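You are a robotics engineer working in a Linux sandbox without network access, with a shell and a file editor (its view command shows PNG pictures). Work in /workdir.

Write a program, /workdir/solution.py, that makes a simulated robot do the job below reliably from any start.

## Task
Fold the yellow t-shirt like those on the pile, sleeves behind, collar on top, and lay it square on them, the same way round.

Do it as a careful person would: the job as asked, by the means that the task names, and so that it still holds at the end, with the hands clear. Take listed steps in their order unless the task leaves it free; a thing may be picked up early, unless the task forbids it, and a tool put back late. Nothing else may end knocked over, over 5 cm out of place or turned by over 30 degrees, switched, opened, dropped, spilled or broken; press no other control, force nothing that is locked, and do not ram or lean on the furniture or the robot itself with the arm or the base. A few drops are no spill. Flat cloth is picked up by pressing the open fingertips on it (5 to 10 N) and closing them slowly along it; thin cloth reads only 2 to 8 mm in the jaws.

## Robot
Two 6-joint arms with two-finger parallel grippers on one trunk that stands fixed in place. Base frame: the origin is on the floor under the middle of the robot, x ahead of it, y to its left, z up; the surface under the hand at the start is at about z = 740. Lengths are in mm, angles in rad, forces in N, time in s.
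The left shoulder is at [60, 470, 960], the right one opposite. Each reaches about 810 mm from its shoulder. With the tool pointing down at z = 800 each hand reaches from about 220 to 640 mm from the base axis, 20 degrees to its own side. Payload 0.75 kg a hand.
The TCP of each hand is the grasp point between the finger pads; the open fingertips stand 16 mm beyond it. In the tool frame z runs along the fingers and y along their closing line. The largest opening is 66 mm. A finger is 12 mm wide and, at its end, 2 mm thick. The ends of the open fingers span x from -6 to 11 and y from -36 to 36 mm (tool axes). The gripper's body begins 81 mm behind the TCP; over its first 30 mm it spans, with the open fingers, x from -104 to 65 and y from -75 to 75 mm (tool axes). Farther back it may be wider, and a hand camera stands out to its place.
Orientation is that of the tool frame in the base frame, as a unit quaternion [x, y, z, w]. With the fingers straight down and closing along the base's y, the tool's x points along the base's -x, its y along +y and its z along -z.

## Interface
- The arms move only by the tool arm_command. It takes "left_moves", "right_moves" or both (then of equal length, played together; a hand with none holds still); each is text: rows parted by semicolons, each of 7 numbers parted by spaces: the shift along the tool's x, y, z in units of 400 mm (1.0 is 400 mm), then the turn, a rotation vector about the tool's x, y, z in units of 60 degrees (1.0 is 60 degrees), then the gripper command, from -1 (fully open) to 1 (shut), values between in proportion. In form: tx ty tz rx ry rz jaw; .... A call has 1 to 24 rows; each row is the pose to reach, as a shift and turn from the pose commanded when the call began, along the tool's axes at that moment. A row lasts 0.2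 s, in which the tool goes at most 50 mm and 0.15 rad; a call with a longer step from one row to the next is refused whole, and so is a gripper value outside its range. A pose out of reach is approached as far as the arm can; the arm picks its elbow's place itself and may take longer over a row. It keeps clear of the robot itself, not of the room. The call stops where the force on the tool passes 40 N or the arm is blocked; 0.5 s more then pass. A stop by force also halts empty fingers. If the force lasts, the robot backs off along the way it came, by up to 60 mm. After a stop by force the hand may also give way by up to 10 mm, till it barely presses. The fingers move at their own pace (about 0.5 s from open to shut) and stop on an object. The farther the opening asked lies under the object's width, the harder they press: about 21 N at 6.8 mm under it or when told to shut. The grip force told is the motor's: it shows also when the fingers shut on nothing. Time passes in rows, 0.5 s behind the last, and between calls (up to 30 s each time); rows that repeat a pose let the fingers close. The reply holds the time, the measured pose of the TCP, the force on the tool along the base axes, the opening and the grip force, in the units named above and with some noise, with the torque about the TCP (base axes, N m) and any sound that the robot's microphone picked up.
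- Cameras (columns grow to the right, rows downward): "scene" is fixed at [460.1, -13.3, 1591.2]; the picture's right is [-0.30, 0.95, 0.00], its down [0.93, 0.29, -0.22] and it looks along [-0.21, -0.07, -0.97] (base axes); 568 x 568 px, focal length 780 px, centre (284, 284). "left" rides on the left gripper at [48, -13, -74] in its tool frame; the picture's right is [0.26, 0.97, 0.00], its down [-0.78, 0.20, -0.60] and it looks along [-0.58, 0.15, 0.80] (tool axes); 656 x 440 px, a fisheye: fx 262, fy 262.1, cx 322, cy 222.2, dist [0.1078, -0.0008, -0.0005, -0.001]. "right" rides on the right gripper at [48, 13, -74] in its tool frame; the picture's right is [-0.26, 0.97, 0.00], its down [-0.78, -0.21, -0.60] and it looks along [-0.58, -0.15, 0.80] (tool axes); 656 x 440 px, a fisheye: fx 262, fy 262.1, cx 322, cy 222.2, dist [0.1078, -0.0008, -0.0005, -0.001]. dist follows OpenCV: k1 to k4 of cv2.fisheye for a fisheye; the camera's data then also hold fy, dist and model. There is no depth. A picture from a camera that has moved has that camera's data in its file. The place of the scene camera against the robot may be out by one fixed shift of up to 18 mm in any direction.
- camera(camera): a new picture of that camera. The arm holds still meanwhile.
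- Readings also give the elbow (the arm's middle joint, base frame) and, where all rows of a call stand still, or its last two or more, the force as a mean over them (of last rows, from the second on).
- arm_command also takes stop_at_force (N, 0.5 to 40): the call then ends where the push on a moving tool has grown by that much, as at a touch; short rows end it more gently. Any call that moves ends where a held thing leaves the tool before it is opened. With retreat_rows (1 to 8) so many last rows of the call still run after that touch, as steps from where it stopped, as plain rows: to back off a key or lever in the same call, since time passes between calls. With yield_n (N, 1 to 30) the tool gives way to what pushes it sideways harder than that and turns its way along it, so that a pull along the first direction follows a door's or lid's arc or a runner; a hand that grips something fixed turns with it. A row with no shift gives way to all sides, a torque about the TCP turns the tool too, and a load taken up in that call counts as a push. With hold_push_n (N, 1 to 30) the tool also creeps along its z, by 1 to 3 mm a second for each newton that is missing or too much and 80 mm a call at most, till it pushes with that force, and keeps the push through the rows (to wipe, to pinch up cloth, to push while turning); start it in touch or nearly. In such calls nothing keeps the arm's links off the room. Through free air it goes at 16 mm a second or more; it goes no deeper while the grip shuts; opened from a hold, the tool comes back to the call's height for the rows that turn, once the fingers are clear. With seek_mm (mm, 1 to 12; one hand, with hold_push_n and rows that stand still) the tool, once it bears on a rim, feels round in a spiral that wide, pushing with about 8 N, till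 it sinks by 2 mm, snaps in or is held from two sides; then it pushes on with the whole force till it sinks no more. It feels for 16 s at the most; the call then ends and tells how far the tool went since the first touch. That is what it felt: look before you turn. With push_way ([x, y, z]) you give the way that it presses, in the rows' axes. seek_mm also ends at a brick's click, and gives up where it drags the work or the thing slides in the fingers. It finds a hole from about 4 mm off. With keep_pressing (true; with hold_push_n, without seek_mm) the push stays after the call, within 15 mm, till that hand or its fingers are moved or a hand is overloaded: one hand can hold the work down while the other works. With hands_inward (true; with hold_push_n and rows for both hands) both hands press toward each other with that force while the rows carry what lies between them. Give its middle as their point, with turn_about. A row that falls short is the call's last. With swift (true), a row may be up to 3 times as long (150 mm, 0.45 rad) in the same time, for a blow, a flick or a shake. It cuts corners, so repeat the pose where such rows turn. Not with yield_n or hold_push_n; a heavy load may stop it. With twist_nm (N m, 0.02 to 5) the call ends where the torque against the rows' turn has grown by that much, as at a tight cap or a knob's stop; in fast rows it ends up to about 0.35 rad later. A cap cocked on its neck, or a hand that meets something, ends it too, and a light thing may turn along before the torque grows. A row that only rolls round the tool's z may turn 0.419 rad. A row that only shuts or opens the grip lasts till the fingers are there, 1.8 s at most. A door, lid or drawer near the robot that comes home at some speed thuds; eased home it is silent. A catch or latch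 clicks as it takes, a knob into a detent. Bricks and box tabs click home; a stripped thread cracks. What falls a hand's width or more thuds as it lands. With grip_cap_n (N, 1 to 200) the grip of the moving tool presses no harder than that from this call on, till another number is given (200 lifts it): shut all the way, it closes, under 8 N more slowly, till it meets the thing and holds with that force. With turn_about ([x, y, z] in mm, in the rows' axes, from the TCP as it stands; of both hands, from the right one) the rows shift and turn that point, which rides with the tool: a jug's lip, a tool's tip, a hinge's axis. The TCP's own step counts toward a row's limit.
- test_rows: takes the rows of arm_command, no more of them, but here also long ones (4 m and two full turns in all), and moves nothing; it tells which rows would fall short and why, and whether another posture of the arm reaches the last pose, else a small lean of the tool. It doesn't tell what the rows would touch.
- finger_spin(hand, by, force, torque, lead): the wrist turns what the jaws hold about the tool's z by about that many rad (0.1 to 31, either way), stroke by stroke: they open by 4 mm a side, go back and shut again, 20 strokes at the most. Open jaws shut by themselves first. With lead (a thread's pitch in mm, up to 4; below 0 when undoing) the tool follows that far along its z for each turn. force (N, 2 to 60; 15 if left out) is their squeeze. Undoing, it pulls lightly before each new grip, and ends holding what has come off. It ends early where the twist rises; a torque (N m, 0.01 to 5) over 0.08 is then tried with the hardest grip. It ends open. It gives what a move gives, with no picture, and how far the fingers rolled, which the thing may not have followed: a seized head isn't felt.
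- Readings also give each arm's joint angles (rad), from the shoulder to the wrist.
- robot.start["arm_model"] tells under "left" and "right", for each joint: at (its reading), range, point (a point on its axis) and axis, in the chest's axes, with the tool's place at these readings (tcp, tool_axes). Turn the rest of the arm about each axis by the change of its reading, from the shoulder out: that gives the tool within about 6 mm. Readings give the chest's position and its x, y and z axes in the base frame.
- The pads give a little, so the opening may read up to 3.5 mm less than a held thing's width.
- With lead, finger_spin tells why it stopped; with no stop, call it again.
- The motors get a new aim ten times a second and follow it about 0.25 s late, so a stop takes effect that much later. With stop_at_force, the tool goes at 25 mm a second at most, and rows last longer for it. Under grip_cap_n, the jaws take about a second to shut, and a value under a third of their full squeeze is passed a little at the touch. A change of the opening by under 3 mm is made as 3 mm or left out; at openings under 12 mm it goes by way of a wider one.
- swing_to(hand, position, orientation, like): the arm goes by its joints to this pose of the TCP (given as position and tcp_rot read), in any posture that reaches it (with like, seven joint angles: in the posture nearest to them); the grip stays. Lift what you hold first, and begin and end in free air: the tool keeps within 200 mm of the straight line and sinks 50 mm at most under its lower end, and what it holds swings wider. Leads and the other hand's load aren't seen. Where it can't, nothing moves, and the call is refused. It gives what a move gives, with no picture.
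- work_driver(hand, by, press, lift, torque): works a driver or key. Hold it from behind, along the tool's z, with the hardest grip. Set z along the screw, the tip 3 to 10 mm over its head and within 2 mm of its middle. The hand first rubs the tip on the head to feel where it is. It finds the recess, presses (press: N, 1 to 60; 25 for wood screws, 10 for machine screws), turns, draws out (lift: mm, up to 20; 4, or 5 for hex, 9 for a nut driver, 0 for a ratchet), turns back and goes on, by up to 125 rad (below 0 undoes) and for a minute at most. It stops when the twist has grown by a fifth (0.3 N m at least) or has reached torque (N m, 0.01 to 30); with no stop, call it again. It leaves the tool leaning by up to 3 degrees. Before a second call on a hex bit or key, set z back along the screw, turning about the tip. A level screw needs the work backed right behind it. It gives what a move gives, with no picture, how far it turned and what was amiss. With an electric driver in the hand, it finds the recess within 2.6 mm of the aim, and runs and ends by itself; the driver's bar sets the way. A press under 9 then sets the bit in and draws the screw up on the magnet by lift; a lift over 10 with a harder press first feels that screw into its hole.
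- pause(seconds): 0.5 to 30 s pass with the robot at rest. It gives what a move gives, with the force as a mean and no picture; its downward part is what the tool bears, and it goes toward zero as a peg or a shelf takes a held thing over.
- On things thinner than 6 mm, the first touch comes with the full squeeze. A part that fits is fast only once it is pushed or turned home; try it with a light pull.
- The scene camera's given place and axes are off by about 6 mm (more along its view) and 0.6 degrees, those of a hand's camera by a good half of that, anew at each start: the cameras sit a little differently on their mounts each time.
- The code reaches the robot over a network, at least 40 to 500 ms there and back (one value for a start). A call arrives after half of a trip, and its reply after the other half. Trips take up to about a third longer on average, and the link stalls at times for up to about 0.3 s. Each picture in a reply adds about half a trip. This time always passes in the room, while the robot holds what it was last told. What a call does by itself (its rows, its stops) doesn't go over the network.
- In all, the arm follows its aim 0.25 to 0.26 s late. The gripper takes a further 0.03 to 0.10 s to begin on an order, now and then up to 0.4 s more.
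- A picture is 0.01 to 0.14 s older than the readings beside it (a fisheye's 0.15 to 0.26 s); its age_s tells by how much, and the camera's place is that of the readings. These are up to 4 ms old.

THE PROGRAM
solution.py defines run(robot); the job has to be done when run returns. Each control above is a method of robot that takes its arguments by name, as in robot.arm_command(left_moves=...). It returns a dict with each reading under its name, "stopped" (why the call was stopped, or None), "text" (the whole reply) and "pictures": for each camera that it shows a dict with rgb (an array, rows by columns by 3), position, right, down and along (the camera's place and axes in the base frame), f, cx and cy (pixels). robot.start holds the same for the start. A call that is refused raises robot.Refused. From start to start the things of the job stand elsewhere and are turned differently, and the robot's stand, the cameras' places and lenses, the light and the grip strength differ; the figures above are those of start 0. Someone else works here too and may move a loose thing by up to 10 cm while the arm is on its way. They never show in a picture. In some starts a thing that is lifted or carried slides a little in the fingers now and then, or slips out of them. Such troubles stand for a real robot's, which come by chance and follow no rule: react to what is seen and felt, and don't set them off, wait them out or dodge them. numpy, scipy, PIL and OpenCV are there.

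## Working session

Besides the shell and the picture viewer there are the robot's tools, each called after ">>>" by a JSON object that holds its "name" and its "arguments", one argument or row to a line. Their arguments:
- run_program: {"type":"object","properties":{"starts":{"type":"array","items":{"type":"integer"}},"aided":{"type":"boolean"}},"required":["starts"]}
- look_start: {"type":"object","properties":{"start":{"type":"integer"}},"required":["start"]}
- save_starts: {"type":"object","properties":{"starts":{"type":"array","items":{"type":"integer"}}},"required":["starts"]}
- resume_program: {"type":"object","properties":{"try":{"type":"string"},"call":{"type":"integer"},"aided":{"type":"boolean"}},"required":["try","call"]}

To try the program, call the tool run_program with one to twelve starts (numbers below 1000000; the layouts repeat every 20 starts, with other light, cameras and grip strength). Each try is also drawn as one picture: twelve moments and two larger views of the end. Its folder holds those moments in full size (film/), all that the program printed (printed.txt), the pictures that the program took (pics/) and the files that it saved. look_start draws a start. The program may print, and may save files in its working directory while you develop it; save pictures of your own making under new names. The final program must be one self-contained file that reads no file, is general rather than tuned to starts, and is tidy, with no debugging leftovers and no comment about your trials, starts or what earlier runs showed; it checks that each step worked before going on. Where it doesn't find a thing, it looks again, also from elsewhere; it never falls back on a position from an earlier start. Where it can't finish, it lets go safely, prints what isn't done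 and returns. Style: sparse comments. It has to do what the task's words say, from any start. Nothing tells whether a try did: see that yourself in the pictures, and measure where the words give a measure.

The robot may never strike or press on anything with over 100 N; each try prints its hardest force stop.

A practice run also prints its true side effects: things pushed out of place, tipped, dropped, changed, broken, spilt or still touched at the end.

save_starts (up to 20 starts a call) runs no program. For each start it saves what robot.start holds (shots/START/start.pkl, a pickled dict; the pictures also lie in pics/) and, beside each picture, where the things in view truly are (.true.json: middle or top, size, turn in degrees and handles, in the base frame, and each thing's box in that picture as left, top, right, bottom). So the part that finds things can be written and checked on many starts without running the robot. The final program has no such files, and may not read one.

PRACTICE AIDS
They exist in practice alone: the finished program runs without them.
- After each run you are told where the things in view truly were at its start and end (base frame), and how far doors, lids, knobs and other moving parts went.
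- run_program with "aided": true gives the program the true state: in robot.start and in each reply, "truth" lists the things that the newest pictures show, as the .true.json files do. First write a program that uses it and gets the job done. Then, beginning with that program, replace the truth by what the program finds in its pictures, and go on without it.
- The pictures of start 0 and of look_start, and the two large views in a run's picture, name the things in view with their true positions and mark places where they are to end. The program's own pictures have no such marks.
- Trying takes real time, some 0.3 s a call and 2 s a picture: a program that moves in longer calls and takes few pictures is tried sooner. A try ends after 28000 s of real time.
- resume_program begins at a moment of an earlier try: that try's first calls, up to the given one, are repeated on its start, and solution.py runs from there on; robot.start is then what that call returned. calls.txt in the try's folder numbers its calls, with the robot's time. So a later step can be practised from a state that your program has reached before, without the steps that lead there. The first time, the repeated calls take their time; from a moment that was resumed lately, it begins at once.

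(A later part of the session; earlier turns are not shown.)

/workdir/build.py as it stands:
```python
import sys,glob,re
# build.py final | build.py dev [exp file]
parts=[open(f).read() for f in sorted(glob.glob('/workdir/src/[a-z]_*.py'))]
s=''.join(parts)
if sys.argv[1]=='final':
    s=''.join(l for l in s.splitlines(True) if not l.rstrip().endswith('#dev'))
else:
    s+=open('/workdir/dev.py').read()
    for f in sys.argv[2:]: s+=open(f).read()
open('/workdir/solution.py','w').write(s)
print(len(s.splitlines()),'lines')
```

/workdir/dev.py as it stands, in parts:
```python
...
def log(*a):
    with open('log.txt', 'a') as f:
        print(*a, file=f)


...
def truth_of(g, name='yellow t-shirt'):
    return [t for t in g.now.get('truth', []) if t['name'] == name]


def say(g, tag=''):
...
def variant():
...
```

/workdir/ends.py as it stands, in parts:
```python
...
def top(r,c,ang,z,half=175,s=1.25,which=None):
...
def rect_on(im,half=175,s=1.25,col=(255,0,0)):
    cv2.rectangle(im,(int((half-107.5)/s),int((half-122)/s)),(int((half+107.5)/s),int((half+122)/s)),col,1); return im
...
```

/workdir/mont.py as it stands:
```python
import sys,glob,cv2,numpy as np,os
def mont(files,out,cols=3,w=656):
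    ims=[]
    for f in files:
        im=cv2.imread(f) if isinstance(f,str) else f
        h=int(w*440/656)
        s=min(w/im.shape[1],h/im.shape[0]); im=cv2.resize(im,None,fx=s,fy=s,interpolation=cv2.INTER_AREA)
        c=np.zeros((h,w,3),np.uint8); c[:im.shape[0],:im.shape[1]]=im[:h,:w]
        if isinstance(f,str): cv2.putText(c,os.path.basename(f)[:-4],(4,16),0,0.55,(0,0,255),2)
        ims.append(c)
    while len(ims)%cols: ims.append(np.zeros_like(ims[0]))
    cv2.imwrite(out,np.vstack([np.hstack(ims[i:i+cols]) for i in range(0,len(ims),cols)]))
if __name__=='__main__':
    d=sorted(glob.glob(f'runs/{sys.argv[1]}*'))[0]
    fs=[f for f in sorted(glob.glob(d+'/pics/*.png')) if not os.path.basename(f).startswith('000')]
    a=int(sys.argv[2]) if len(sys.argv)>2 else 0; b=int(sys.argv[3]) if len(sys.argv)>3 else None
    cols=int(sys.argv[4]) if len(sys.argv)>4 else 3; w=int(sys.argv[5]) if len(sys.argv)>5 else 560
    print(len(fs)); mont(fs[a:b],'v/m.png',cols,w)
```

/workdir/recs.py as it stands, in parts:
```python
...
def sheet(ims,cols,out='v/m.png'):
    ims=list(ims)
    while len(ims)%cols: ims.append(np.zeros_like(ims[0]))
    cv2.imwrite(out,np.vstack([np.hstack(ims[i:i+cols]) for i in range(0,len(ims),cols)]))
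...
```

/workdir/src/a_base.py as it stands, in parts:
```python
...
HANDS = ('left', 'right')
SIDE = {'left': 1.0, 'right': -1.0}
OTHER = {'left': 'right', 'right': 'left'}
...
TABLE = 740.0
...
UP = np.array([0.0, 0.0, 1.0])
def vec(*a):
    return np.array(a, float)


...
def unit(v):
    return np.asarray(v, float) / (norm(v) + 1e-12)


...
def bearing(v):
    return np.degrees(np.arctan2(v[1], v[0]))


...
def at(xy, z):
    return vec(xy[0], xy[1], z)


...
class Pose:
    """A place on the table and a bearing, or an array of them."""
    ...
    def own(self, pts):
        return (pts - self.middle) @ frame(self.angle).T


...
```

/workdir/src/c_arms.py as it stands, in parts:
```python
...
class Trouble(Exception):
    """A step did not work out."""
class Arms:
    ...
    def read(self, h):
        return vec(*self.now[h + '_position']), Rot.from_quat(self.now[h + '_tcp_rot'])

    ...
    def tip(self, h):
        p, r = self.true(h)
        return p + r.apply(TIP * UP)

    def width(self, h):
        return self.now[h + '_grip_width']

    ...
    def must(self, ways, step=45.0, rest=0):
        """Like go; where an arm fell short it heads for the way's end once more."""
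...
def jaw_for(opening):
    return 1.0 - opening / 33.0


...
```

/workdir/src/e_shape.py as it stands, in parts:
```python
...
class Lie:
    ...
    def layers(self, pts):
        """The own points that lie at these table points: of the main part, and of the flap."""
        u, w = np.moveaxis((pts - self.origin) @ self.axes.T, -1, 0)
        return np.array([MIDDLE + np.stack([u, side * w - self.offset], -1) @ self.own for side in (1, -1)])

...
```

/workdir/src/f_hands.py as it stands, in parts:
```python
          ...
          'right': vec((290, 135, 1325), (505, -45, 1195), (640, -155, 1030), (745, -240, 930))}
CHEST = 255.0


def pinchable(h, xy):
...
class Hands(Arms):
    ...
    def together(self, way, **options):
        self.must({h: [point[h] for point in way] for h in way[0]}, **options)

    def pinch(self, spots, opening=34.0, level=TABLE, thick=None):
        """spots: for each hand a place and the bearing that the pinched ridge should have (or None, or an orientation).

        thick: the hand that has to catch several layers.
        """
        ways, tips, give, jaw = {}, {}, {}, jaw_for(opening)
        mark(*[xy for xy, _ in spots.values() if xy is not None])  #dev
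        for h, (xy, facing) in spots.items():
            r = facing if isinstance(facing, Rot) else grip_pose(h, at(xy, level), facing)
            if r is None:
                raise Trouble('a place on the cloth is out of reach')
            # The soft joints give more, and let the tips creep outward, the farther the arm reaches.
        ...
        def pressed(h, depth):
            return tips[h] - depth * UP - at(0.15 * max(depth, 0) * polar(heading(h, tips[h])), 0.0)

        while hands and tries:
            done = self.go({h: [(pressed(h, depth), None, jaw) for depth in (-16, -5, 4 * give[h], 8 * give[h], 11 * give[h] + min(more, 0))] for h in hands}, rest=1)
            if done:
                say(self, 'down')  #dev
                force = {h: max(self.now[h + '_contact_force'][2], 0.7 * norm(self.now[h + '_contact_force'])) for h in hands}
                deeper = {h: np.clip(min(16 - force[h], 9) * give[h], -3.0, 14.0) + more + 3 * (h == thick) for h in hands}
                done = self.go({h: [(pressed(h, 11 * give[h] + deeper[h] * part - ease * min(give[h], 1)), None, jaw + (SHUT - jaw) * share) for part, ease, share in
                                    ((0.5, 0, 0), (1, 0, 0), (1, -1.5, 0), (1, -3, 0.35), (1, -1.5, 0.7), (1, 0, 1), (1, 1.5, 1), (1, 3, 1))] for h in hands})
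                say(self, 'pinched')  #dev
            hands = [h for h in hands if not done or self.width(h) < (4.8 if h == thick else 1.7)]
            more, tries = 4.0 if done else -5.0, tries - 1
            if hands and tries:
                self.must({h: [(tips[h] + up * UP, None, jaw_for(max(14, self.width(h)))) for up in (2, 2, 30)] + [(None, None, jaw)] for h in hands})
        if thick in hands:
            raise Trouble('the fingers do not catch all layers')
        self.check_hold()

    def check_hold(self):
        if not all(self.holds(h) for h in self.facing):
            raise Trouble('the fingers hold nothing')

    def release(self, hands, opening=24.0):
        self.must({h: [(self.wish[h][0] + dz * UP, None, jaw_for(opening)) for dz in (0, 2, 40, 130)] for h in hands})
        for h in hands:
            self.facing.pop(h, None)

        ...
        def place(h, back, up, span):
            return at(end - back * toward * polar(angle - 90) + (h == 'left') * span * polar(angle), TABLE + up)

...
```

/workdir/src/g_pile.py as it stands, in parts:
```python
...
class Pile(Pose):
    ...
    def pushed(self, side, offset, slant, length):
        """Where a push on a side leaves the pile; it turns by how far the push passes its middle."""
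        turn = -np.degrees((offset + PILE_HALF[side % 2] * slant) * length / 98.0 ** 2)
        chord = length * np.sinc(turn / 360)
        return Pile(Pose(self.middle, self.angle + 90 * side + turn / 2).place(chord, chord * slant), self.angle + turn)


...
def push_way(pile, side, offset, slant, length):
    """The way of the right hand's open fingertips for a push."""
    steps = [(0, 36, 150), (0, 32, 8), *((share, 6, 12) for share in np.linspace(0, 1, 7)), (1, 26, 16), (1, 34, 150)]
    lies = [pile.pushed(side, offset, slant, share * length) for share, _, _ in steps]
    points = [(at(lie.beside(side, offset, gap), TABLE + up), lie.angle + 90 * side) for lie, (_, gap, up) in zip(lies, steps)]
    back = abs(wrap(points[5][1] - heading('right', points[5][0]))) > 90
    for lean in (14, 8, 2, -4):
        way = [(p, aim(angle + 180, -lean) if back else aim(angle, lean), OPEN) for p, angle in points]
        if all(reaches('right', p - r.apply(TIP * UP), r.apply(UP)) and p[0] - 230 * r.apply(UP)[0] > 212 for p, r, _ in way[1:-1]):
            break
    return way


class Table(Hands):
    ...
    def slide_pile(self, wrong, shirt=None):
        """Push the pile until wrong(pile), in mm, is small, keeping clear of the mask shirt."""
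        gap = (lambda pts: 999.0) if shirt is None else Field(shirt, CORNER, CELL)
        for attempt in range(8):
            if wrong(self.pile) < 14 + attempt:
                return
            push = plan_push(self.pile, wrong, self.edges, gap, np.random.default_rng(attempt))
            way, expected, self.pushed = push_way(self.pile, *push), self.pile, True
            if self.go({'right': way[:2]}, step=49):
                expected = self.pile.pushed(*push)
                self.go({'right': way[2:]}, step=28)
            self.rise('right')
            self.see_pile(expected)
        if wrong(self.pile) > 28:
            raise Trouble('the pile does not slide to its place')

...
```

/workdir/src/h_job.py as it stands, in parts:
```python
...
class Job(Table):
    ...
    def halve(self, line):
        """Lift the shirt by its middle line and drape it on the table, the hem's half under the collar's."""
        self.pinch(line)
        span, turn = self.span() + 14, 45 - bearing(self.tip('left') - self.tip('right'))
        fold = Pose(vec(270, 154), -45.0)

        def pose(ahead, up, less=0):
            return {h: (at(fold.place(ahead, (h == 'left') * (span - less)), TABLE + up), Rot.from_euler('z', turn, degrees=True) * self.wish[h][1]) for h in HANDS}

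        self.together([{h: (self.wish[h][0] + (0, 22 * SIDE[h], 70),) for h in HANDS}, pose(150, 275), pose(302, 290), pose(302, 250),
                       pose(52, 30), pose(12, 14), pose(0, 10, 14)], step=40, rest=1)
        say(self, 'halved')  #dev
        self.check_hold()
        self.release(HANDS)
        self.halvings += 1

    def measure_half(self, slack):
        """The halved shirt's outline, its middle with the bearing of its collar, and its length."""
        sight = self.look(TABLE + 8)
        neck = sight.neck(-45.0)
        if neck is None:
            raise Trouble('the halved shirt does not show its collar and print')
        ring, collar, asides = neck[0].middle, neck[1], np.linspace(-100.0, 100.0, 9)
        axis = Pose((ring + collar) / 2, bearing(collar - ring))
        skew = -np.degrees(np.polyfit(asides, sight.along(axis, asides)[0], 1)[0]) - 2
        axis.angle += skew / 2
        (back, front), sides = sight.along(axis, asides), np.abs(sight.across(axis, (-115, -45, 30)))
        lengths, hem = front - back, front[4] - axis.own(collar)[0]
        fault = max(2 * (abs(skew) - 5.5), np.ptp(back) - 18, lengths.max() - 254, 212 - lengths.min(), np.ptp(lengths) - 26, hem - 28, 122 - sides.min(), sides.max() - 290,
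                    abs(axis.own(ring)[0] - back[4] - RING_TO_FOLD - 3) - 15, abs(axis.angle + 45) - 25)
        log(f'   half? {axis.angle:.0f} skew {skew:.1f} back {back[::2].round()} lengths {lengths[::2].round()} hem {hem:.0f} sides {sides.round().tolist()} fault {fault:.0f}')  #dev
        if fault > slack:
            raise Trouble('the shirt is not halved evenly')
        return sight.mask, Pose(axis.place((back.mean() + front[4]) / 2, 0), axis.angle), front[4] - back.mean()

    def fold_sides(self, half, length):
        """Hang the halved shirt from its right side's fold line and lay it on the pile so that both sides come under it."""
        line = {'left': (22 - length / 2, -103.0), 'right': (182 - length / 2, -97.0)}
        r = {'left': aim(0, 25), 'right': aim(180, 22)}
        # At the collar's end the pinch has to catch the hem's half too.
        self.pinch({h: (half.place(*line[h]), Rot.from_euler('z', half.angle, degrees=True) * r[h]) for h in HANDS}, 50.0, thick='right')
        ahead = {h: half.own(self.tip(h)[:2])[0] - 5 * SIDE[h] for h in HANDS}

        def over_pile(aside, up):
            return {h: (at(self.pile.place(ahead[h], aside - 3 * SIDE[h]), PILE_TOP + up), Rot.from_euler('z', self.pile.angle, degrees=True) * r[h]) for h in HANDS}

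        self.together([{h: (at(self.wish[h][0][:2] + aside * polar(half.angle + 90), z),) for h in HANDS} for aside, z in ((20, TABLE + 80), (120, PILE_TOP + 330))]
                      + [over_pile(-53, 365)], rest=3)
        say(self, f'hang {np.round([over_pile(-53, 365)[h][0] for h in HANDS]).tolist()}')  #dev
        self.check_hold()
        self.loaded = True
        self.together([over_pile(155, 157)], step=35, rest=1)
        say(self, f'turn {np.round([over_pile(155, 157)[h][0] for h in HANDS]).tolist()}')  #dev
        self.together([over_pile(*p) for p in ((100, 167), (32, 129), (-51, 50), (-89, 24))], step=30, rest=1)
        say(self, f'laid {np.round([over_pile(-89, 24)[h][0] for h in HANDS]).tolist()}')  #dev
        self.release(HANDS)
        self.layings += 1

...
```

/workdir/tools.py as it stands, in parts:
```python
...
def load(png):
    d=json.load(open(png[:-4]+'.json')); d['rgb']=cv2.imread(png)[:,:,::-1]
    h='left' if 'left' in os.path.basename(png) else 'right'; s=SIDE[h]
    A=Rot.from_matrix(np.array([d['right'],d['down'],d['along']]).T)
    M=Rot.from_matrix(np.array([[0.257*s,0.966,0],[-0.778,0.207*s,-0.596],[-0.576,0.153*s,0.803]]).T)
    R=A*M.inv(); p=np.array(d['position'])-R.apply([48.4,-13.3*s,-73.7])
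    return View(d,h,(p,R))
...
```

```bash
cd /workdir && cat > h8.py <<'EOF'
import sys
from tools import *
import recs
from ends import top,rect_on
run,n=sys.argv[1].split('.'); R=recs.load(f'runs/{run}_start{n}'); ims=[]
for k in map(int,sys.argv[2].split(',')):
    r=R[k]; m=r['marks'][0]; c=m.mean(0); a=bearing(m[0]-m[3])
    row=[rect_on(top(r,c,a,791))]
    v=r['views'][1]; im=v['rgb'][:,:,::-1][:330]; row.append(cv2.resize(im,(557,280)))
    ims.append(np.hstack(row)); print(k,r['tag'],c,a)
recs.sheet(ims,2)
EOF
python h8.py 056.72 25,27,28,29; ls runs/056_start72/rec*|tail -3; tail -42 runs/056_start72/calls.txt | cut -c1-220
```

```text
25 pile [ 382.49328142 -214.10775254] -56.4640104761943
27 packet [ 383.4206018  -216.91942467] -55.69046305841125
28 pile [ 468.87700689 -306.83547155] -21.239744695883864
29 pile [ 488.49776964 -243.99759758] 2.0449432327703585
runs/056_start72/rec028.pkl
runs/056_start72/rec029.pkl
runs/056_start72/rec030.pkl
350 642.0 s arm_command
351 643.7 s arm_command
352 645.9 s arm_command
353 651.4 s arm_command
354 653.6 s arm_command
355 656.4 s arm_command
356 659.4 s arm_command
357 666.0 s arm_command
358 670.2 s arm_command
359 670.2 s camera
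360 670.4 s camera
361 672.0 s arm_command
362 672.1 s camera
363 672.2 s camera
364 677.3 s arm_command
365 677.4 s camera
366 682.2 s arm_command
367 686.4 s arm_command
368 690.9 s arm_command
369 692.9 s arm_command
370 693.0 s camera
371 693.1 s camera
372 694.8 s arm_command
373 694.9 s camera
374 695.0 s camera
375 699.2 s arm_command
376 702.4 s arm_command
377 705.8 s arm_command
378 705.9 s camera
379 706.0 s camera
380 707.7 s arm_command
381 707.8 s camera
382 707.9 s camera
383 710.0 s arm_command
384 710.1 s camera
385 710.2 s camera
386 711.9 s arm_command
387 712.0 s camera
388 712.1 s camera
389 717.2 s arm_command
390 717.2 s camera
391 722.2 s arm_command
```

View /workdir/v/m.png

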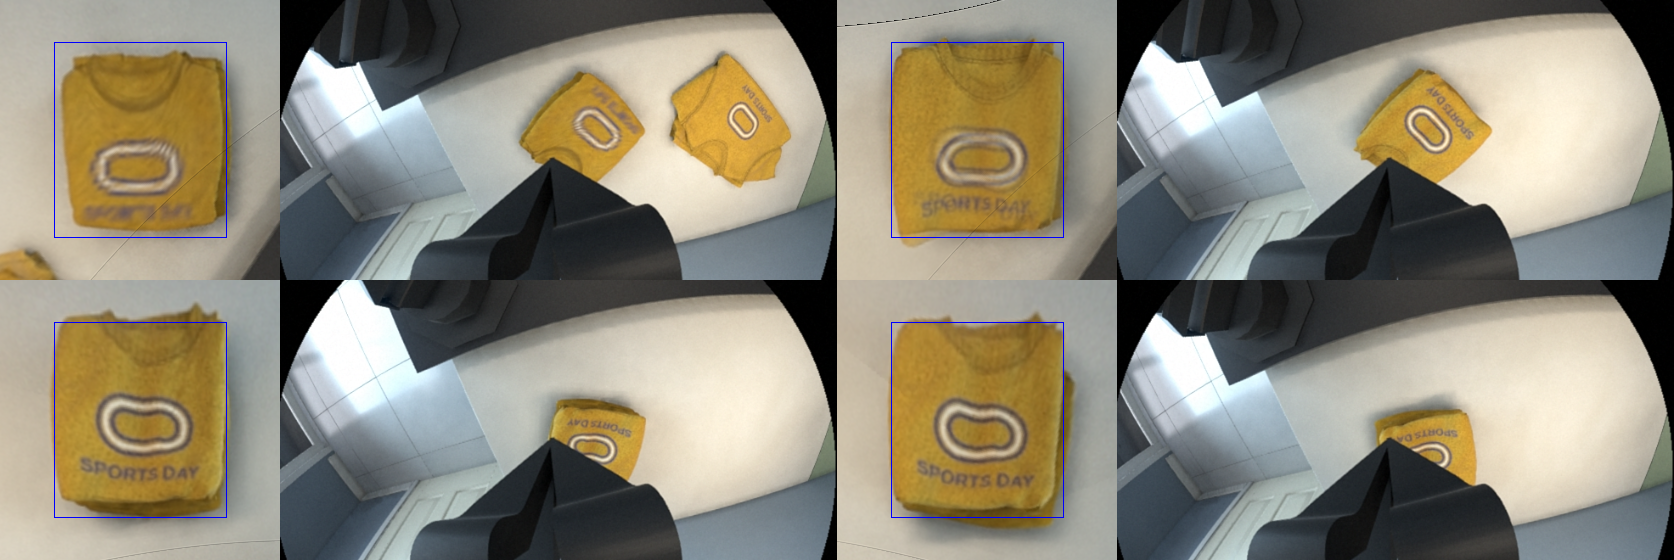

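```bash
cd /workdir && python - <<'EOF'
def sub(f,a,b):
    s=open(f).read(); assert s.count(a)==1,(f,a,s.count(a)); open(f,'w').write(s.replace(a,b))
sub('src/f_hands.py','level=TABLE, thick=None):','level=TABLE, thick=()):')
sub('src/f_hands.py','thick: the hand that has to catch several layers.','thick: the hands that should catch more than the top layer.')
sub('src/f_hands.py',"+ more + 3 * (h == thick) for","+ more + 3 * (h in thick) for")
sub('src/f_hands.py',"(4.8 if h == thick else 1.7)","(LAYERS if h in thick else 1.7)")
sub('src/f_hands.py',"""        if thick in hands:
            raise Trouble('the fingers do not catch all layers')
""","")
sub('src/f_hands.py',"""            if hands and tries:
                self.must({h: [(tips[h] + up * UP, None, jaw_for(max(14, self.width(h)))) for up in (2, 2, 30)] + [(None, None, jaw)] for h in hands})
""","""            if hands and tries:
                self.must({h: [(tips[h] + up * UP, None, jaw_for(max(14, self.width(h)))) for up in (2, 2, 30)] + [(None, None, jaw)] for h in hands})
                tips.update({h: tips[h] + 5 * unit(tips[OTHER[h]] - tips[h]) for h in thick})
""")
sub('src/f_hands.py',"CHEST = 255.0\n","CHEST = 255.0\nLAYERS = 4.5\n")
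sub('src/h_job.py',"""50.0, thick='right')
""","""50.0, TABLE + 2, ['right'])
        if self.width('right') < LAYERS:
            raise Trouble('the fingers do not catch all layers')
""")
sub('src/h_job.py',"self.pinch(line)","self.pinch(line, 46.0, thick=HANDS)")
sub('src/h_job.py',"hem - 28,","hem - 30,")
sub('src/g_pile.py',"steps = [(0, 36, 150), (0, 32, 8), *((share, 6, 12) for share in np.linspace(0, 1, 7)), (1, 26, 16), (1, 34, 150)]","steps = [(0, 36, 150), (0, 32, 5), *((share, 6, 7) for share in np.linspace(0, 1, 7)), (1, 26, 12), (1, 34, 150)]")
sub('src/g_pile.py',"""                expected = self.pile.pushed(*push)
""","""                say(self, 'low')  #dev
                expected = self.pile.pushed(*push)
""")
EOF
cat > exp/q.py <<'EOF'

LATE = 400
PATHS = {'A': [(302, 290), (302, 250), (52, 30), (12, 14)],
         'B': [(302, 290), (296, 255), (190, 205), (100, 125), (40, 45), (12, 14)],
         'C': [(302, 290)] * 5 + [(296, 255), (190, 205), (100, 125), (40, 45), (12, 14)],
         'D': [(310, 285), (300, 250), (180, 165), (90, 60), (45, 22), (12, 14)]}


def halve(self, line):
    self.pinch(line, 46.0, thick=HANDS)
    span, turn = self.span() + 14, 45 - bearing(self.tip('left') - self.tip('right'))
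    fold = Pose(vec(270, 154), -45.0)
    r = {h: Rot.from_euler('z', turn, degrees=True) * self.wish[h][1] for h in HANDS}

    def pose(ahead, up, less=0):
        return {h: (at(fold.place(ahead, (h == 'left') * (span - less)), TABLE + up), r[h]) for h in HANDS}

    order = ['ABDCAB', 'BADCAB', 'DABCAD', 'CABDAC'][variant() % 4]
    first = {h: (self.wish[h][0] + (0, 22 * SIDE[h], 70),) for h in HANDS}
    for k, name in enumerate(order):
        self.together([first, pose(150, 275)] + [pose(*p) for p in PATHS[name]] + [pose(0, 10, 14 * (k == 5))], step=40, rest=1)
        first = pose(50, 110)
        for t in truth_of(self):
            P = Pose((self.tip('left') + self.tip('right'))[:2] / 2, -45.0)
            H = P.own(np.array(t['own_corners'])[:2, :2])
            log('TRY', k, name, *H[np.argsort(H[:, 1])].ravel().round(), *P.own(vec(*t['neck'][:2])).round(), t['lies_open'], t['top_z'], self.width('left'), self.width('right'))
        self.check_hold()
    say(self, 'halved')
    self.release(HANDS)
    self.halvings += 1


Job.halve = halve
EOF
rm -rf v/claim*; python build.py dev exp/q.py && timeout 500 python dry4.py 2>&1 | tail -5 | cut -c1-200; grep "SHORT\|TROUBLE\|FAULT" /tmp/mock/log.txt | cut -c1-150 | head -30; rm -rf v/claim*; grep -n "variant()" exp/*.py | head -3
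```

```text
1506 lines
Trouble: the shirt does not lie neatly on the pile
Done: the shirt lies folded on the pile.
655.8000000000004 239
   FAULT 20
TROUBLE the shirt does not lie neatly on the pile
   FAULT 0
   FAULT 0
exp/q.py:18:    order = ['ABDCAB', 'BADCAB', 'DABCAD', 'CABDAC'][variant() % 4]
exp/r.py:9:    v = VARIANTS[variant()]
exp/r2.py:14:    k = variant()
```

```bash
cd /workdir && ls && cat exp/q.py && ls v/claim* 2>/dev/null; wc -l solution.py src/*.py
```

```text
build.py
cal2.py
cmp.py
dev.py
dry.py
dry2.py
dry3.py
dry4.py
ends.py
err.py
exp
fin.py
h2.py
h3.py
h4.py
h5.py
h6.py
h7.py
h8.py
hang.py
hstat.py
mkres.py
mock.py
mock6.py
mockr.py
mont.py
old
pics
prep.py
pstat.py
recs.py
runs
shots
show.py
solution.py
src
stages.py
start0
t1.py
t10.py
t11.py
t12.py
t13.py
t14.py
t15.py
t2.py
t3.py
t4.py
t5.py
t6.py
t7.py
t8.py
t9.py
tools.py
v

LATE = 400
PATHS = {'A': [(302, 290), (302, 250), (52, 30), (12, 14)],
         'B': [(302, 290), (296, 255), (190, 205), (100, 125), (40, 45), (12, 14)],
         'C': [(302, 290)] * 5 + [(296, 255), (190, 205), (100, 125), (40, 45), (12, 14)],
         'D': [(310, 285), (300, 250), (180, 165), (90, 60), (45, 22), (12, 14)]}


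def halve(self, line):
    self.pinch(line, 46.0, thick=HANDS)
    span, turn = self.span() + 14, 45 - bearing(self.tip('left') - self.tip('right'))
    fold = Pose(vec(270, 154), -45.0)
    r = {h: Rot.from_euler('z', turn, degrees=True) * self.wish[h][1] for h in HANDS}

    def pose(ahead, up, less=0):
        return {h: (at(fold.place(ahead, (h == 'left') * (span - less)), TABLE + up), r[h]) for h in HANDS}

    order = ['ABDCAB', 'BADCAB', 'DABCAD', 'CABDAC'][variant() % 4]
    first = {h: (self.wish[h][0] + (0, 22 * SIDE[h], 70),) for h in HANDS}
    for k, name in enumerate(order):
        self.together([first, pose(150, 275)] + [pose(*p) for p in PATHS[name]] + [pose(0, 10, 14 * (k == 5))], step=40, rest=1)
        first = pose(50, 110)
        for t in truth_of(self):
            P = Pose((self.tip('left') + self.tip('right'))[:2] / 2, -45.0)
            H = P.own(np.array(t['own_corners'])[:2, :2])
            log('TRY', k, name, *H[np.argsort(H[:, 1])].ravel().round(), *P.own(vec(*t['neck'][:2])).round(), t['lies_open'], t['top_z'], self.width('left'), self.width('right'))
        self.check_hold()
    say(self, 'halved')
    self.release(HANDS)
    self.halvings += 1


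Job.halve = halve
  1506 solution.py
   117 src/a_base.py
   144 src/b_cam.py
   144 src/c_arms.py
   124 src/d_map.py
   129 src/e_shape.py
   175 src/f_hands.py
   165 src/g_pile.py
   365 src/h_job.py
  2869 total
```

```bash
cd /workdir && cat src/h_job.py
```

```text
# ---------------------------------------------------------------- the job

HEM_CORNER, SEAM, CUFF = vec(171.0, 0.0), vec(150.0, 398.0), vec(265.0, 331.0)
RING_TO_FOLD = 82.0
PATIENCE = 2400.0


class Sight:
    """The cloth on a level, as a survey shows it."""

    def __init__(self, views, z, mask, printed):
        self.views, self.z, self.mask, self.printed = views, z, mask, printed & mask

    def neck(self, toward):
        """The ring's pose, the collar's middle and the shading about them, if both show whole; else None."""
        ring, share = find_ring(self.printed, toward)
        if share < 0.88:
            log(f'   ring share {share:.2f}')  #dev
            return None
        shade = shading(self.views, ring, self.z)
        collar, contrast = find_collar(shade)
        log(f'   ring {ring.middle.round()} {ring.angle:.0f} share {share:.2f} collar {collar.round()} {contrast:.3f}')  #dev
        sleeve_on_front(shade)  #dev
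        return (ring, ring.place(*collar), shade) if contrast > 0.02 else None

    def along(self, pose, asides):
        return np.array([extent(self.mask, pose.place(0, aside), pose.angle) for aside in asides]).T

    def across(self, pose, aheads):
        return np.array([extent(self.mask, pose.place(ahead, 0), pose.angle + 90) for ahead in aheads]).T


class Shirt:
    """The shirt, taken as lying flat but for one fold."""

    def __init__(self, sight):
        self.mask, self.field, self.area = sight.mask, Field(sight.mask, CORNER, CELL), sight.mask.sum() * CELL ** 2
        self.lie, self.misfit = fit_lie(sight.mask, sight.printed)
        shows = (sight.printed & (norm(GRID - self.lie.place(PRINT)) < 80)).sum() > 50
        self.face_up = shows == (self.lie.depth(PRINT) > 0)
        # Turns own points to the wearer's left and right side.
        self.left, self.right = (vec(side if self.face_up else -side, 1) for side in (1, -1))
        mark(self.lie.place(OUTLINE))  #dev
        log('   lie', self.lie.numbers.round(), f'misfit {self.misfit:.3f} shows {shows} up {self.face_up}')  #dev

    def for_hand(self, h, own, spot, most):
        """The spot, moved by up to most so that the hand reaches it; None if it can't, or would take a second layer there."""
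        main, flap = SHIRT(self.lie.layers(self.lie.place(own)))
        if self.misfit > 0.25 or (flap if self.lie.depth(own) > 0 else main) < 12 and abs(self.lie.depth(own)) > 50:
            return None
        spot = drawn_in(h, spot, most)
        return spot if spot is not None and self.field(spot) < -4 else None

    def corner(self, h, own, most=18):
        """Where a hand can take a corner of the hem or of a sleeve, or None."""
        narrow = -60 < self.lie.depth(own) < 0
        spot, inner = self.lie.place(np.array([own, own - (65 * np.sign(own[0]), -70 if own[1] < 100 else 6)]), narrow)
        pts = GRID[self.mask & (norm(GRID - spot) < 50 - narrow * self.lie.depth(own))]
        if len(pts) == 0:
            return None
        return self.for_hand(h, own, inside(self.mask, pts[np.argmax(pts @ (spot - inner))], 17.0), most)

    def left_side(self):
        """Spots on the front of the wearer's left side, at the hem for the left hand and at the shoulder for the right, or None."""
        seam, deep = SEAM * self.left, GRID[self.field.d < -12]
        left = self.corner('left', HEM_CORNER * self.left, 12)
        right = self.for_hand('right', seam, deep[np.argmin(norm(deep - locate(self.lie, self.field, seam)))], 36)
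        if self.misfit > 0.15 or left is None or right is None or self.face_up == (self.lie.depth(seam) < -50):
            return None
        line = left - right
        return {'left': (left, bearing(line)), 'right': (right, bearing(line))} if norm(line) > 300 and 15 < bearing(line) < 165 else None

    def hanging_point(self):
        """A hand, a corner to hang the shirt from and the bearing from it to the neck if that is known; None in a heap.

        From the wearer's right cuff in the right hand, the shirt comes down with its left side ready to be taken.
        From the left cuff in the left hand, it comes down with that right cuff free.
        """
        choices = [(h, self.corner(h, CUFF * side), bearing(self.lie.place((CUFF + (-17, 10)) * side) - self.lie.place(CUFF * side)))
                   for h, side in (('right', self.right), ('left', self.left), ('left', self.right), ('right', self.left))]
        if self.area > 60e3:
            tips = rim(self.mask, 6.0)
            a, b = tips[list(np.unravel_index(np.argmax(norm(tips - tips[:, None])), (len(tips),) * 2))]
            apex = inside(self.mask, tips[np.argmax(np.abs((tips - a) @ polar(bearing(b - a) + 90)))], 17.0)
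            choices += [(h, drawn_in(h, apex, 6), None) for h in HANDS]
        return next((choice for choice in choices if choice[1] is not None), None)


def within(values, low, high):
    return np.all((values > np.asarray(low)) & (values < np.asarray(high)))


def clear_front(sight):
    """The ring of a shirt that lies face up, its collar to the right and no sleeve on its front; else None."""
    neck = sight.neck(-90.0)
    return neck[0] if neck and (sight.across(neck[0], [22])[0] < -174 or not sleeve_on_front(neck[2])) else None


def middle_line(sight, ring):
    """Where to pinch the line that halves the shirt, if it lies open."""
    line = Pose(ring.place(-RING_TO_FOLD, 0), ring.angle)
    line.angle = shoulders_bearing(sight.mask, line) - 1.6
    hem, top = sight.along(line, (-110, 0, 110))
    line.middle = line.place((hem[1] + top[1]) / 6 + 1.5, 0)
    (near, near_sleeve), (far, far_sleeve) = sight.across(line, (0, 105))
    log(f'   flat? {line.angle:.0f} ring {ring.angle:.0f} across {near:.0f} {far:.0f} sleeves {near_sleeve:.0f} {far_sleeve:.0f} hem {hem.round()} top {top.round()}')  #dev
    if not (abs(line.angle + 90) < 20 and within(vec(-near, far, far - near), (130, 130, 295), (190, 185, 358)) and near_sleeve < -125 and far_sleeve > 215
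            and within(top - hem, (400, 435, 410), 472) and within(top, 180, 245)):
        return None
    left, right = drawn_in('left', line.place(0, min(far, 175) - 24), 12), line.place(0, max(near, -175) + 24)
    if left is None or not pinchable('right', right):
        return None
    # The left hand faces a little outward, which keeps its wrist off the right one.
    return {'left': (left, line.angle + 75), 'right': (right, aim(line.angle + 90, -10))}


def print_height(views, pile, z):
    """How high the print on the pile lies, by the views that show it whole; z is a guess."""
    rows, places = [], []
    for v in views:
        ring, share = find_ring(one_from_above(v, z)[2] & (norm(GRID - pile.middle) < 130), pile.angle)
        if share > 0.8:
            rows.append(np.c_[np.eye(2), (v.at[:2] - ring.middle) / (z - v.at[2])])
            places.append(ring.middle)
    return z + np.linalg.lstsq(np.vstack(rows), np.hstack(places), rcond=None)[0][2] if len(rows) > 1 else z


def packet_fault(views, pile):
    """By how many mm the shirt on the pile misses what is asked of it; 0 if it is neat. The last view is from straight above."""
    z = PILE_TOP + 28
    neck = Sight(views[-1:], z, *from_above(views[-1:], z)).neck(pile.angle)
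    outline = [pile.own(GRID[part]) for part in blobs(from_above(views, PILE_TOP + 14)[0]) if norm(GRID[part] - pile.middle).min() < 50]
    if neck is None or not outline:
        return 99.0
    ring, collar, thickness = pile.own(neck[0].middle), pile.own(neck[1]), print_height(views, pile, z) - PILE_TOP
    log(f'   packet: thick {thickness:.0f} ring {ring.round()} {wrap(neck[0].angle - pile.angle):.0f} collar {collar.round()} box {outline[0].min(0).round()} {outline[0].max(0).round()}')  #dev
    return max(*over(np.abs(ring - (-33, 0)), (18, 14)), *over(np.abs(collar - (100, 0)), (18, 16)), over(thickness, 36),
               over(abs(wrap(neck[0].angle - pile.angle)), 10), *over(np.abs(outline[0]).max(0), PILE_HALF + 11))


def in_the_way(pile):
    return over(pile.corners()[..., 1].max(0), -215) + 0.1 * np.abs(pile.angle + 30)


def out_of_reach(pile):
    """How far the pile lies from where both hands get to its right side."""
    corner = pile.place(-98, -80)
    return over(norm(corner - shoulder('left')[:2]), 670) + over(270, corner[..., 0]) + 0.5 * over(pile.middle[..., 0], 420) + over(np.abs(pile.angle + 45), 12)


class Job(Table):
    def __init__(self, robot):
        super().__init__(robot)
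        self.halvings, self.layings, self.neat = 0, 0, False

    def look(self, z=TABLE + 4):
        """The shirt on the table."""
        for right, left in ((-130, 300), (-350, 450), (-30, 200)):
            views = self.survey(right, left)
            self.follow_pile(views)
            mask, printed = from_above(views, z, self.pile.solid())
            parts = blobs(mask, 5000)
            if parts:
                tag = 'trail' if self.facing else 'half' if z > TABLE + 5 else 'open'  #dev
                record(self, tag, views, parts[0], z)  #dev
                say(self, f'look {len(RECORDS) - 1} {tag} area {parts[0].sum() * 9e-3:.0f}')  #dev
                return Sight(views, z, parts[0], printed)
        raise Trouble('the shirt is not to be seen')

    def out_of_time(self):
        """A shirt that is on the pile is only taken off while there is time to fold it anew."""
        return self.now['clock'] > PATIENCE - 600 * self.loaded

    # ------------------------------------------------------------ opening the shirt out

    def take_anywhere(self, mask):
        """Pinch the rim of a heap with the left hand, or else with the right one; returns the hand."""
        for h in HANDS:
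            spot = outermost(h, mask, rim(mask), GRID[mask].mean(0), 24.0)
            if spot is not None:
                self.pinch({h: (spot, None)}, 50.0)
                return h
        raise Trouble('the shirt is out of reach')

    def stretch(self, shirt):
        """Hang the shirt from a corner, take its lowest point too and lay it down stretched between them."""
        h, corner, lead = shirt.hanging_point() or (self.take_anywhere(shirt.mask), None, None)
        for hung in range(5):
            if corner is not None:
                self.pinch({h: (corner, None)})
            self.trail(h, lead)
            mask = self.look().mask
            hand, tips = self.tip(h)[:2], rim(mask, 4.0)
            behind = (hand - tips) @ unit(TRAILS[h][-1, :2] - TRAILS[h][0, :2])
            spots = {k: outermost(k, mask, tips[behind > behind.max() - 60], hand, 19.0) for k in HANDS}
            one_layer = corner is not None and self.width(h) < 4.5
            log('   trail', h, round(behind.max()), spots, one_layer)  #dev
            if spots[OTHER[h]] is not None and behind.max() > (310 if one_layer else 375) - 15 * hung:
                self.pinch({OTHER[h]: (spots[OTHER[h]], None)})
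                return self.lay(vec(655, -205), 99, 1, 330)
            self.must({h: (at(TRAILS[h][-1], TABLE + 70),)})
            self.release([h], 45.0)
            h = 'right' if spots['left'] is None else 'left'
            corner, lead = spots[h], None
            if corner is None:
                return

    def open_out(self):
        """Work on the shirt until it lies ready for folding; returns where to pinch it."""
        lays = 0
        while not self.out_of_time():
            self.slide_pile(in_the_way)
            sight = self.look()
            ring = clear_front(sight)
            line = ring and middle_line(sight, ring)
            if line:
                return line
            stop_if_late(self)  #dev
            shirt = Shirt(sight)
            spots = shirt.left_side() if lays < 2 else None
            if spots:
                lays += 1
                self.pinch(spots)
                self.lay(vec(276, -105), 89, -1, 415, 402)
            else:
                lays = 0
                self.stretch(shirt)
        raise Trouble('the shirt does not open out')

    # ------------------------------------------------------------ folding

    def halve(self, line):
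        """Lift the shirt by its middle line and drape it on the table, the hem's half under the collar's."""
        self.pinch(line, 46.0, thick=HANDS)
        span, turn = self.span() + 14, 45 - bearing(self.tip('left') - self.tip('right'))
        fold = Pose(vec(270, 154), -45.0)

        def pose(ahead, up, less=0):
            return {h: (at(fold.place(ahead, (h == 'left') * (span - less)), TABLE + up), Rot.from_euler('z', turn, degrees=True) * self.wish[h][1]) for h in HANDS}

        self.together([{h: (self.wish[h][0] + (0, 22 * SIDE[h], 70),) for h in HANDS}, pose(150, 275), pose(302, 290), pose(302, 250),
                       pose(52, 30), pose(12, 14), pose(0, 10, 14)], step=40, rest=1)
        say(self, 'halved')  #dev
        self.check_hold()
        self.release(HANDS)
        self.halvings += 1

    def measure_half(self, slack):
        """The halved shirt's outline, its middle with the bearing of its collar, and its length."""
        sight = self.look(TABLE + 8)
        neck = sight.neck(-45.0)
        if neck is None:
            raise Trouble('the halved shirt does not show its collar and print')
        ring, collar, asides = neck[0].middle, neck[1], np.linspace(-100.0, 100.0, 9)
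        axis = Pose((ring + collar) / 2, bearing(collar - ring))
        skew = -np.degrees(np.polyfit(asides, sight.along(axis, asides)[0], 1)[0]) - 2
        axis.angle += skew / 2
        (back, front), sides = sight.along(axis, asides), np.abs(sight.across(axis, (-115, -45, 30)))
        lengths, hem = front - back, front[4] - axis.own(collar)[0]
        fault = max(2 * (abs(skew) - 5.5), np.ptp(back) - 18, lengths.max() - 254, 212 - lengths.min(), np.ptp(lengths) - 26, hem - 30, 122 - sides.min(), sides.max() - 290,
                    abs(axis.own(ring)[0] - back[4] - RING_TO_FOLD - 3) - 15, abs(axis.angle + 45) - 25)
        log(f'   half? {axis.angle:.0f} skew {skew:.1f} back {back[::2].round()} lengths {lengths[::2].round()} hem {hem:.0f} sides {sides.round().tolist()} fault {fault:.0f}')  #dev
        if fault > slack:
            raise Trouble('the shirt is not halved evenly')
        return sight.mask, Pose(axis.place((back.mean() + front[4]) / 2, 0), axis.angle), front[4] - back.mean()

    def fold_sides(self, half, length):
        """Hang the halved shirt from its right side's fold line and lay it on the pile so that both sides come under it."""
        line = {'left': (22 - length / 2, -103.0), 'right': (182 - length / 2, -97.0)}
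        r = {'left': aim(0, 25), 'right': aim(180, 22)}
        # At the collar's end the pinch has to catch the hem's half too.
        self.pinch({h: (half.place(*line[h]), Rot.from_euler('z', half.angle, degrees=True) * r[h]) for h in HANDS}, 50.0, TABLE + 2, ['right'])
        if self.width('right') < LAYERS:
            raise Trouble('the fingers do not catch all layers')
        ahead = {h: half.own(self.tip(h)[:2])[0] - 5 * SIDE[h] for h in HANDS}

        def over_pile(aside, up):
            return {h: (at(self.pile.place(ahead[h], aside - 3 * SIDE[h]), PILE_TOP + up), Rot.from_euler('z', self.pile.angle, degrees=True) * r[h]) for h in HANDS}

        self.together([{h: (at(self.wish[h][0][:2] + aside * polar(half.angle + 90), z),) for h in HANDS} for aside, z in ((20, TABLE + 80), (120, PILE_TOP + 330))]
                      + [over_pile(-53, 365)], rest=3)
        say(self, f'hang {np.round([over_pile(-53, 365)[h][0] for h in HANDS]).tolist()}')  #dev
        self.check_hold()
        self.loaded = True
        self.together([over_pile(155, 157)], step=35, rest=1)
        say(self, f'turn {np.round([over_pile(155, 157)[h][0] for h in HANDS]).tolist()}')  #dev
        self.together([over_pile(*p) for p in ((100, 167), (32, 129), (-51, 50), (-89, 24))], step=30, rest=1)
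        say(self, f'laid {np.round([over_pile(-89, 24)[h][0] for h in HANDS]).tolist()}')  #dev
        self.release(HANDS)
        self.layings += 1

    def check_packet(self, slack):
        """Look at the shirt on the pile; each further laying is judged a little more mildly."""
        pile = self.pile
        views = self.survey(min(pile.middle[1] - 30, -130))
        self.must({'right': (at(pile.middle + 45 * polar(-30), 1120), aim(150))}, step=49, rest=1)
        views.append(self.view('right'))
        self.must({'right': (vec(330, pile.middle[1], 1150), aim(0))}, step=49)
        mask = from_above(views, PILE_TOP + 10)[0]
        self.pile = fit_pile(mask, pile)[0]
        record(self, 'packet', views, mask, PILE_TOP + 14, pile=(pile.middle, pile.angle))  #dev
        mark(self.pile.corners())  #dev
        say(self, f'packet {self.pile.middle.round()} {self.pile.angle:.0f} before {pile.middle.round()} {pile.angle:.0f}')  #dev
        say_pile(self)  #dev
        fault = packet_fault(views, self.pile if slack else pile)
        log(f'   FAULT {fault:.0f}')  #dev
        self.neat = fault < slack + 2 * self.layings
        if not self.neat:
            raise Trouble('the shirt does not lie neatly on the pile')

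    def take_off(self):
        """Lift a badly laid shirt off the pile and put it down beside it."""
        beside = blobs(from_above(self.survey(), TABLE + 4, self.pile.solid())[0], 9000)
        if beside:
            self.take_anywhere(beside[0])
        else:
            spot = self.pile.place(-40, 20)
            self.pinch({'left' if pinchable('left', spot) else 'right': (spot, None)}, 50.0, PILE_TOP + 14)
        self.let_go()
        self.loaded = False
        self.see_pile(self.pile)

    def fold_onto_pile(self):
        if not self.neat:
            if self.loaded:
                stop_if_late(self, -100)  #dev
                self.take_off()
            self.halve(self.open_out())
            mask = self.measure_half(min(self.halvings, 6) - 1)[0]
            self.see_pile(self.pile)
            self.slide_pile(out_of_reach, mask)
            self.fold_sides(*self.measure_half(12)[1:])
            self.check_packet(0)
        self.return_pile()
        self.check_packet(10)

    def manage(self, step, tries):
        """Run a step; after trouble, let go and begin it again. Returns whether it worked."""
        for _ in range(tries):
            try:
                step()
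                return True
            except (Trouble, self.robot.Refused) as trouble:
                print('Trouble:', trouble)
                log('TROUBLE', trouble)  #dev
                self.let_go()
                if str(trouble) == 'late':  #dev
                    break  #dev
            if self.out_of_time():
                break
        return False


def run(robot):
    job = Job(robot)
    if not (job.manage(job.calibrate, 2) and job.manage(job.find_pile, 2)):
        print('Not done: the pile was not found, so the shirt is not folded.')
    elif job.manage(job.fold_onto_pile, 20):
        print('Done: the shirt lies folded on the pile.')
    else:
        print('Not done: the shirt does not lie neatly folded on the pile.')
        if not job.manage(job.return_pile, 3):
            print('Not done: the pile is not back in its place.')
```

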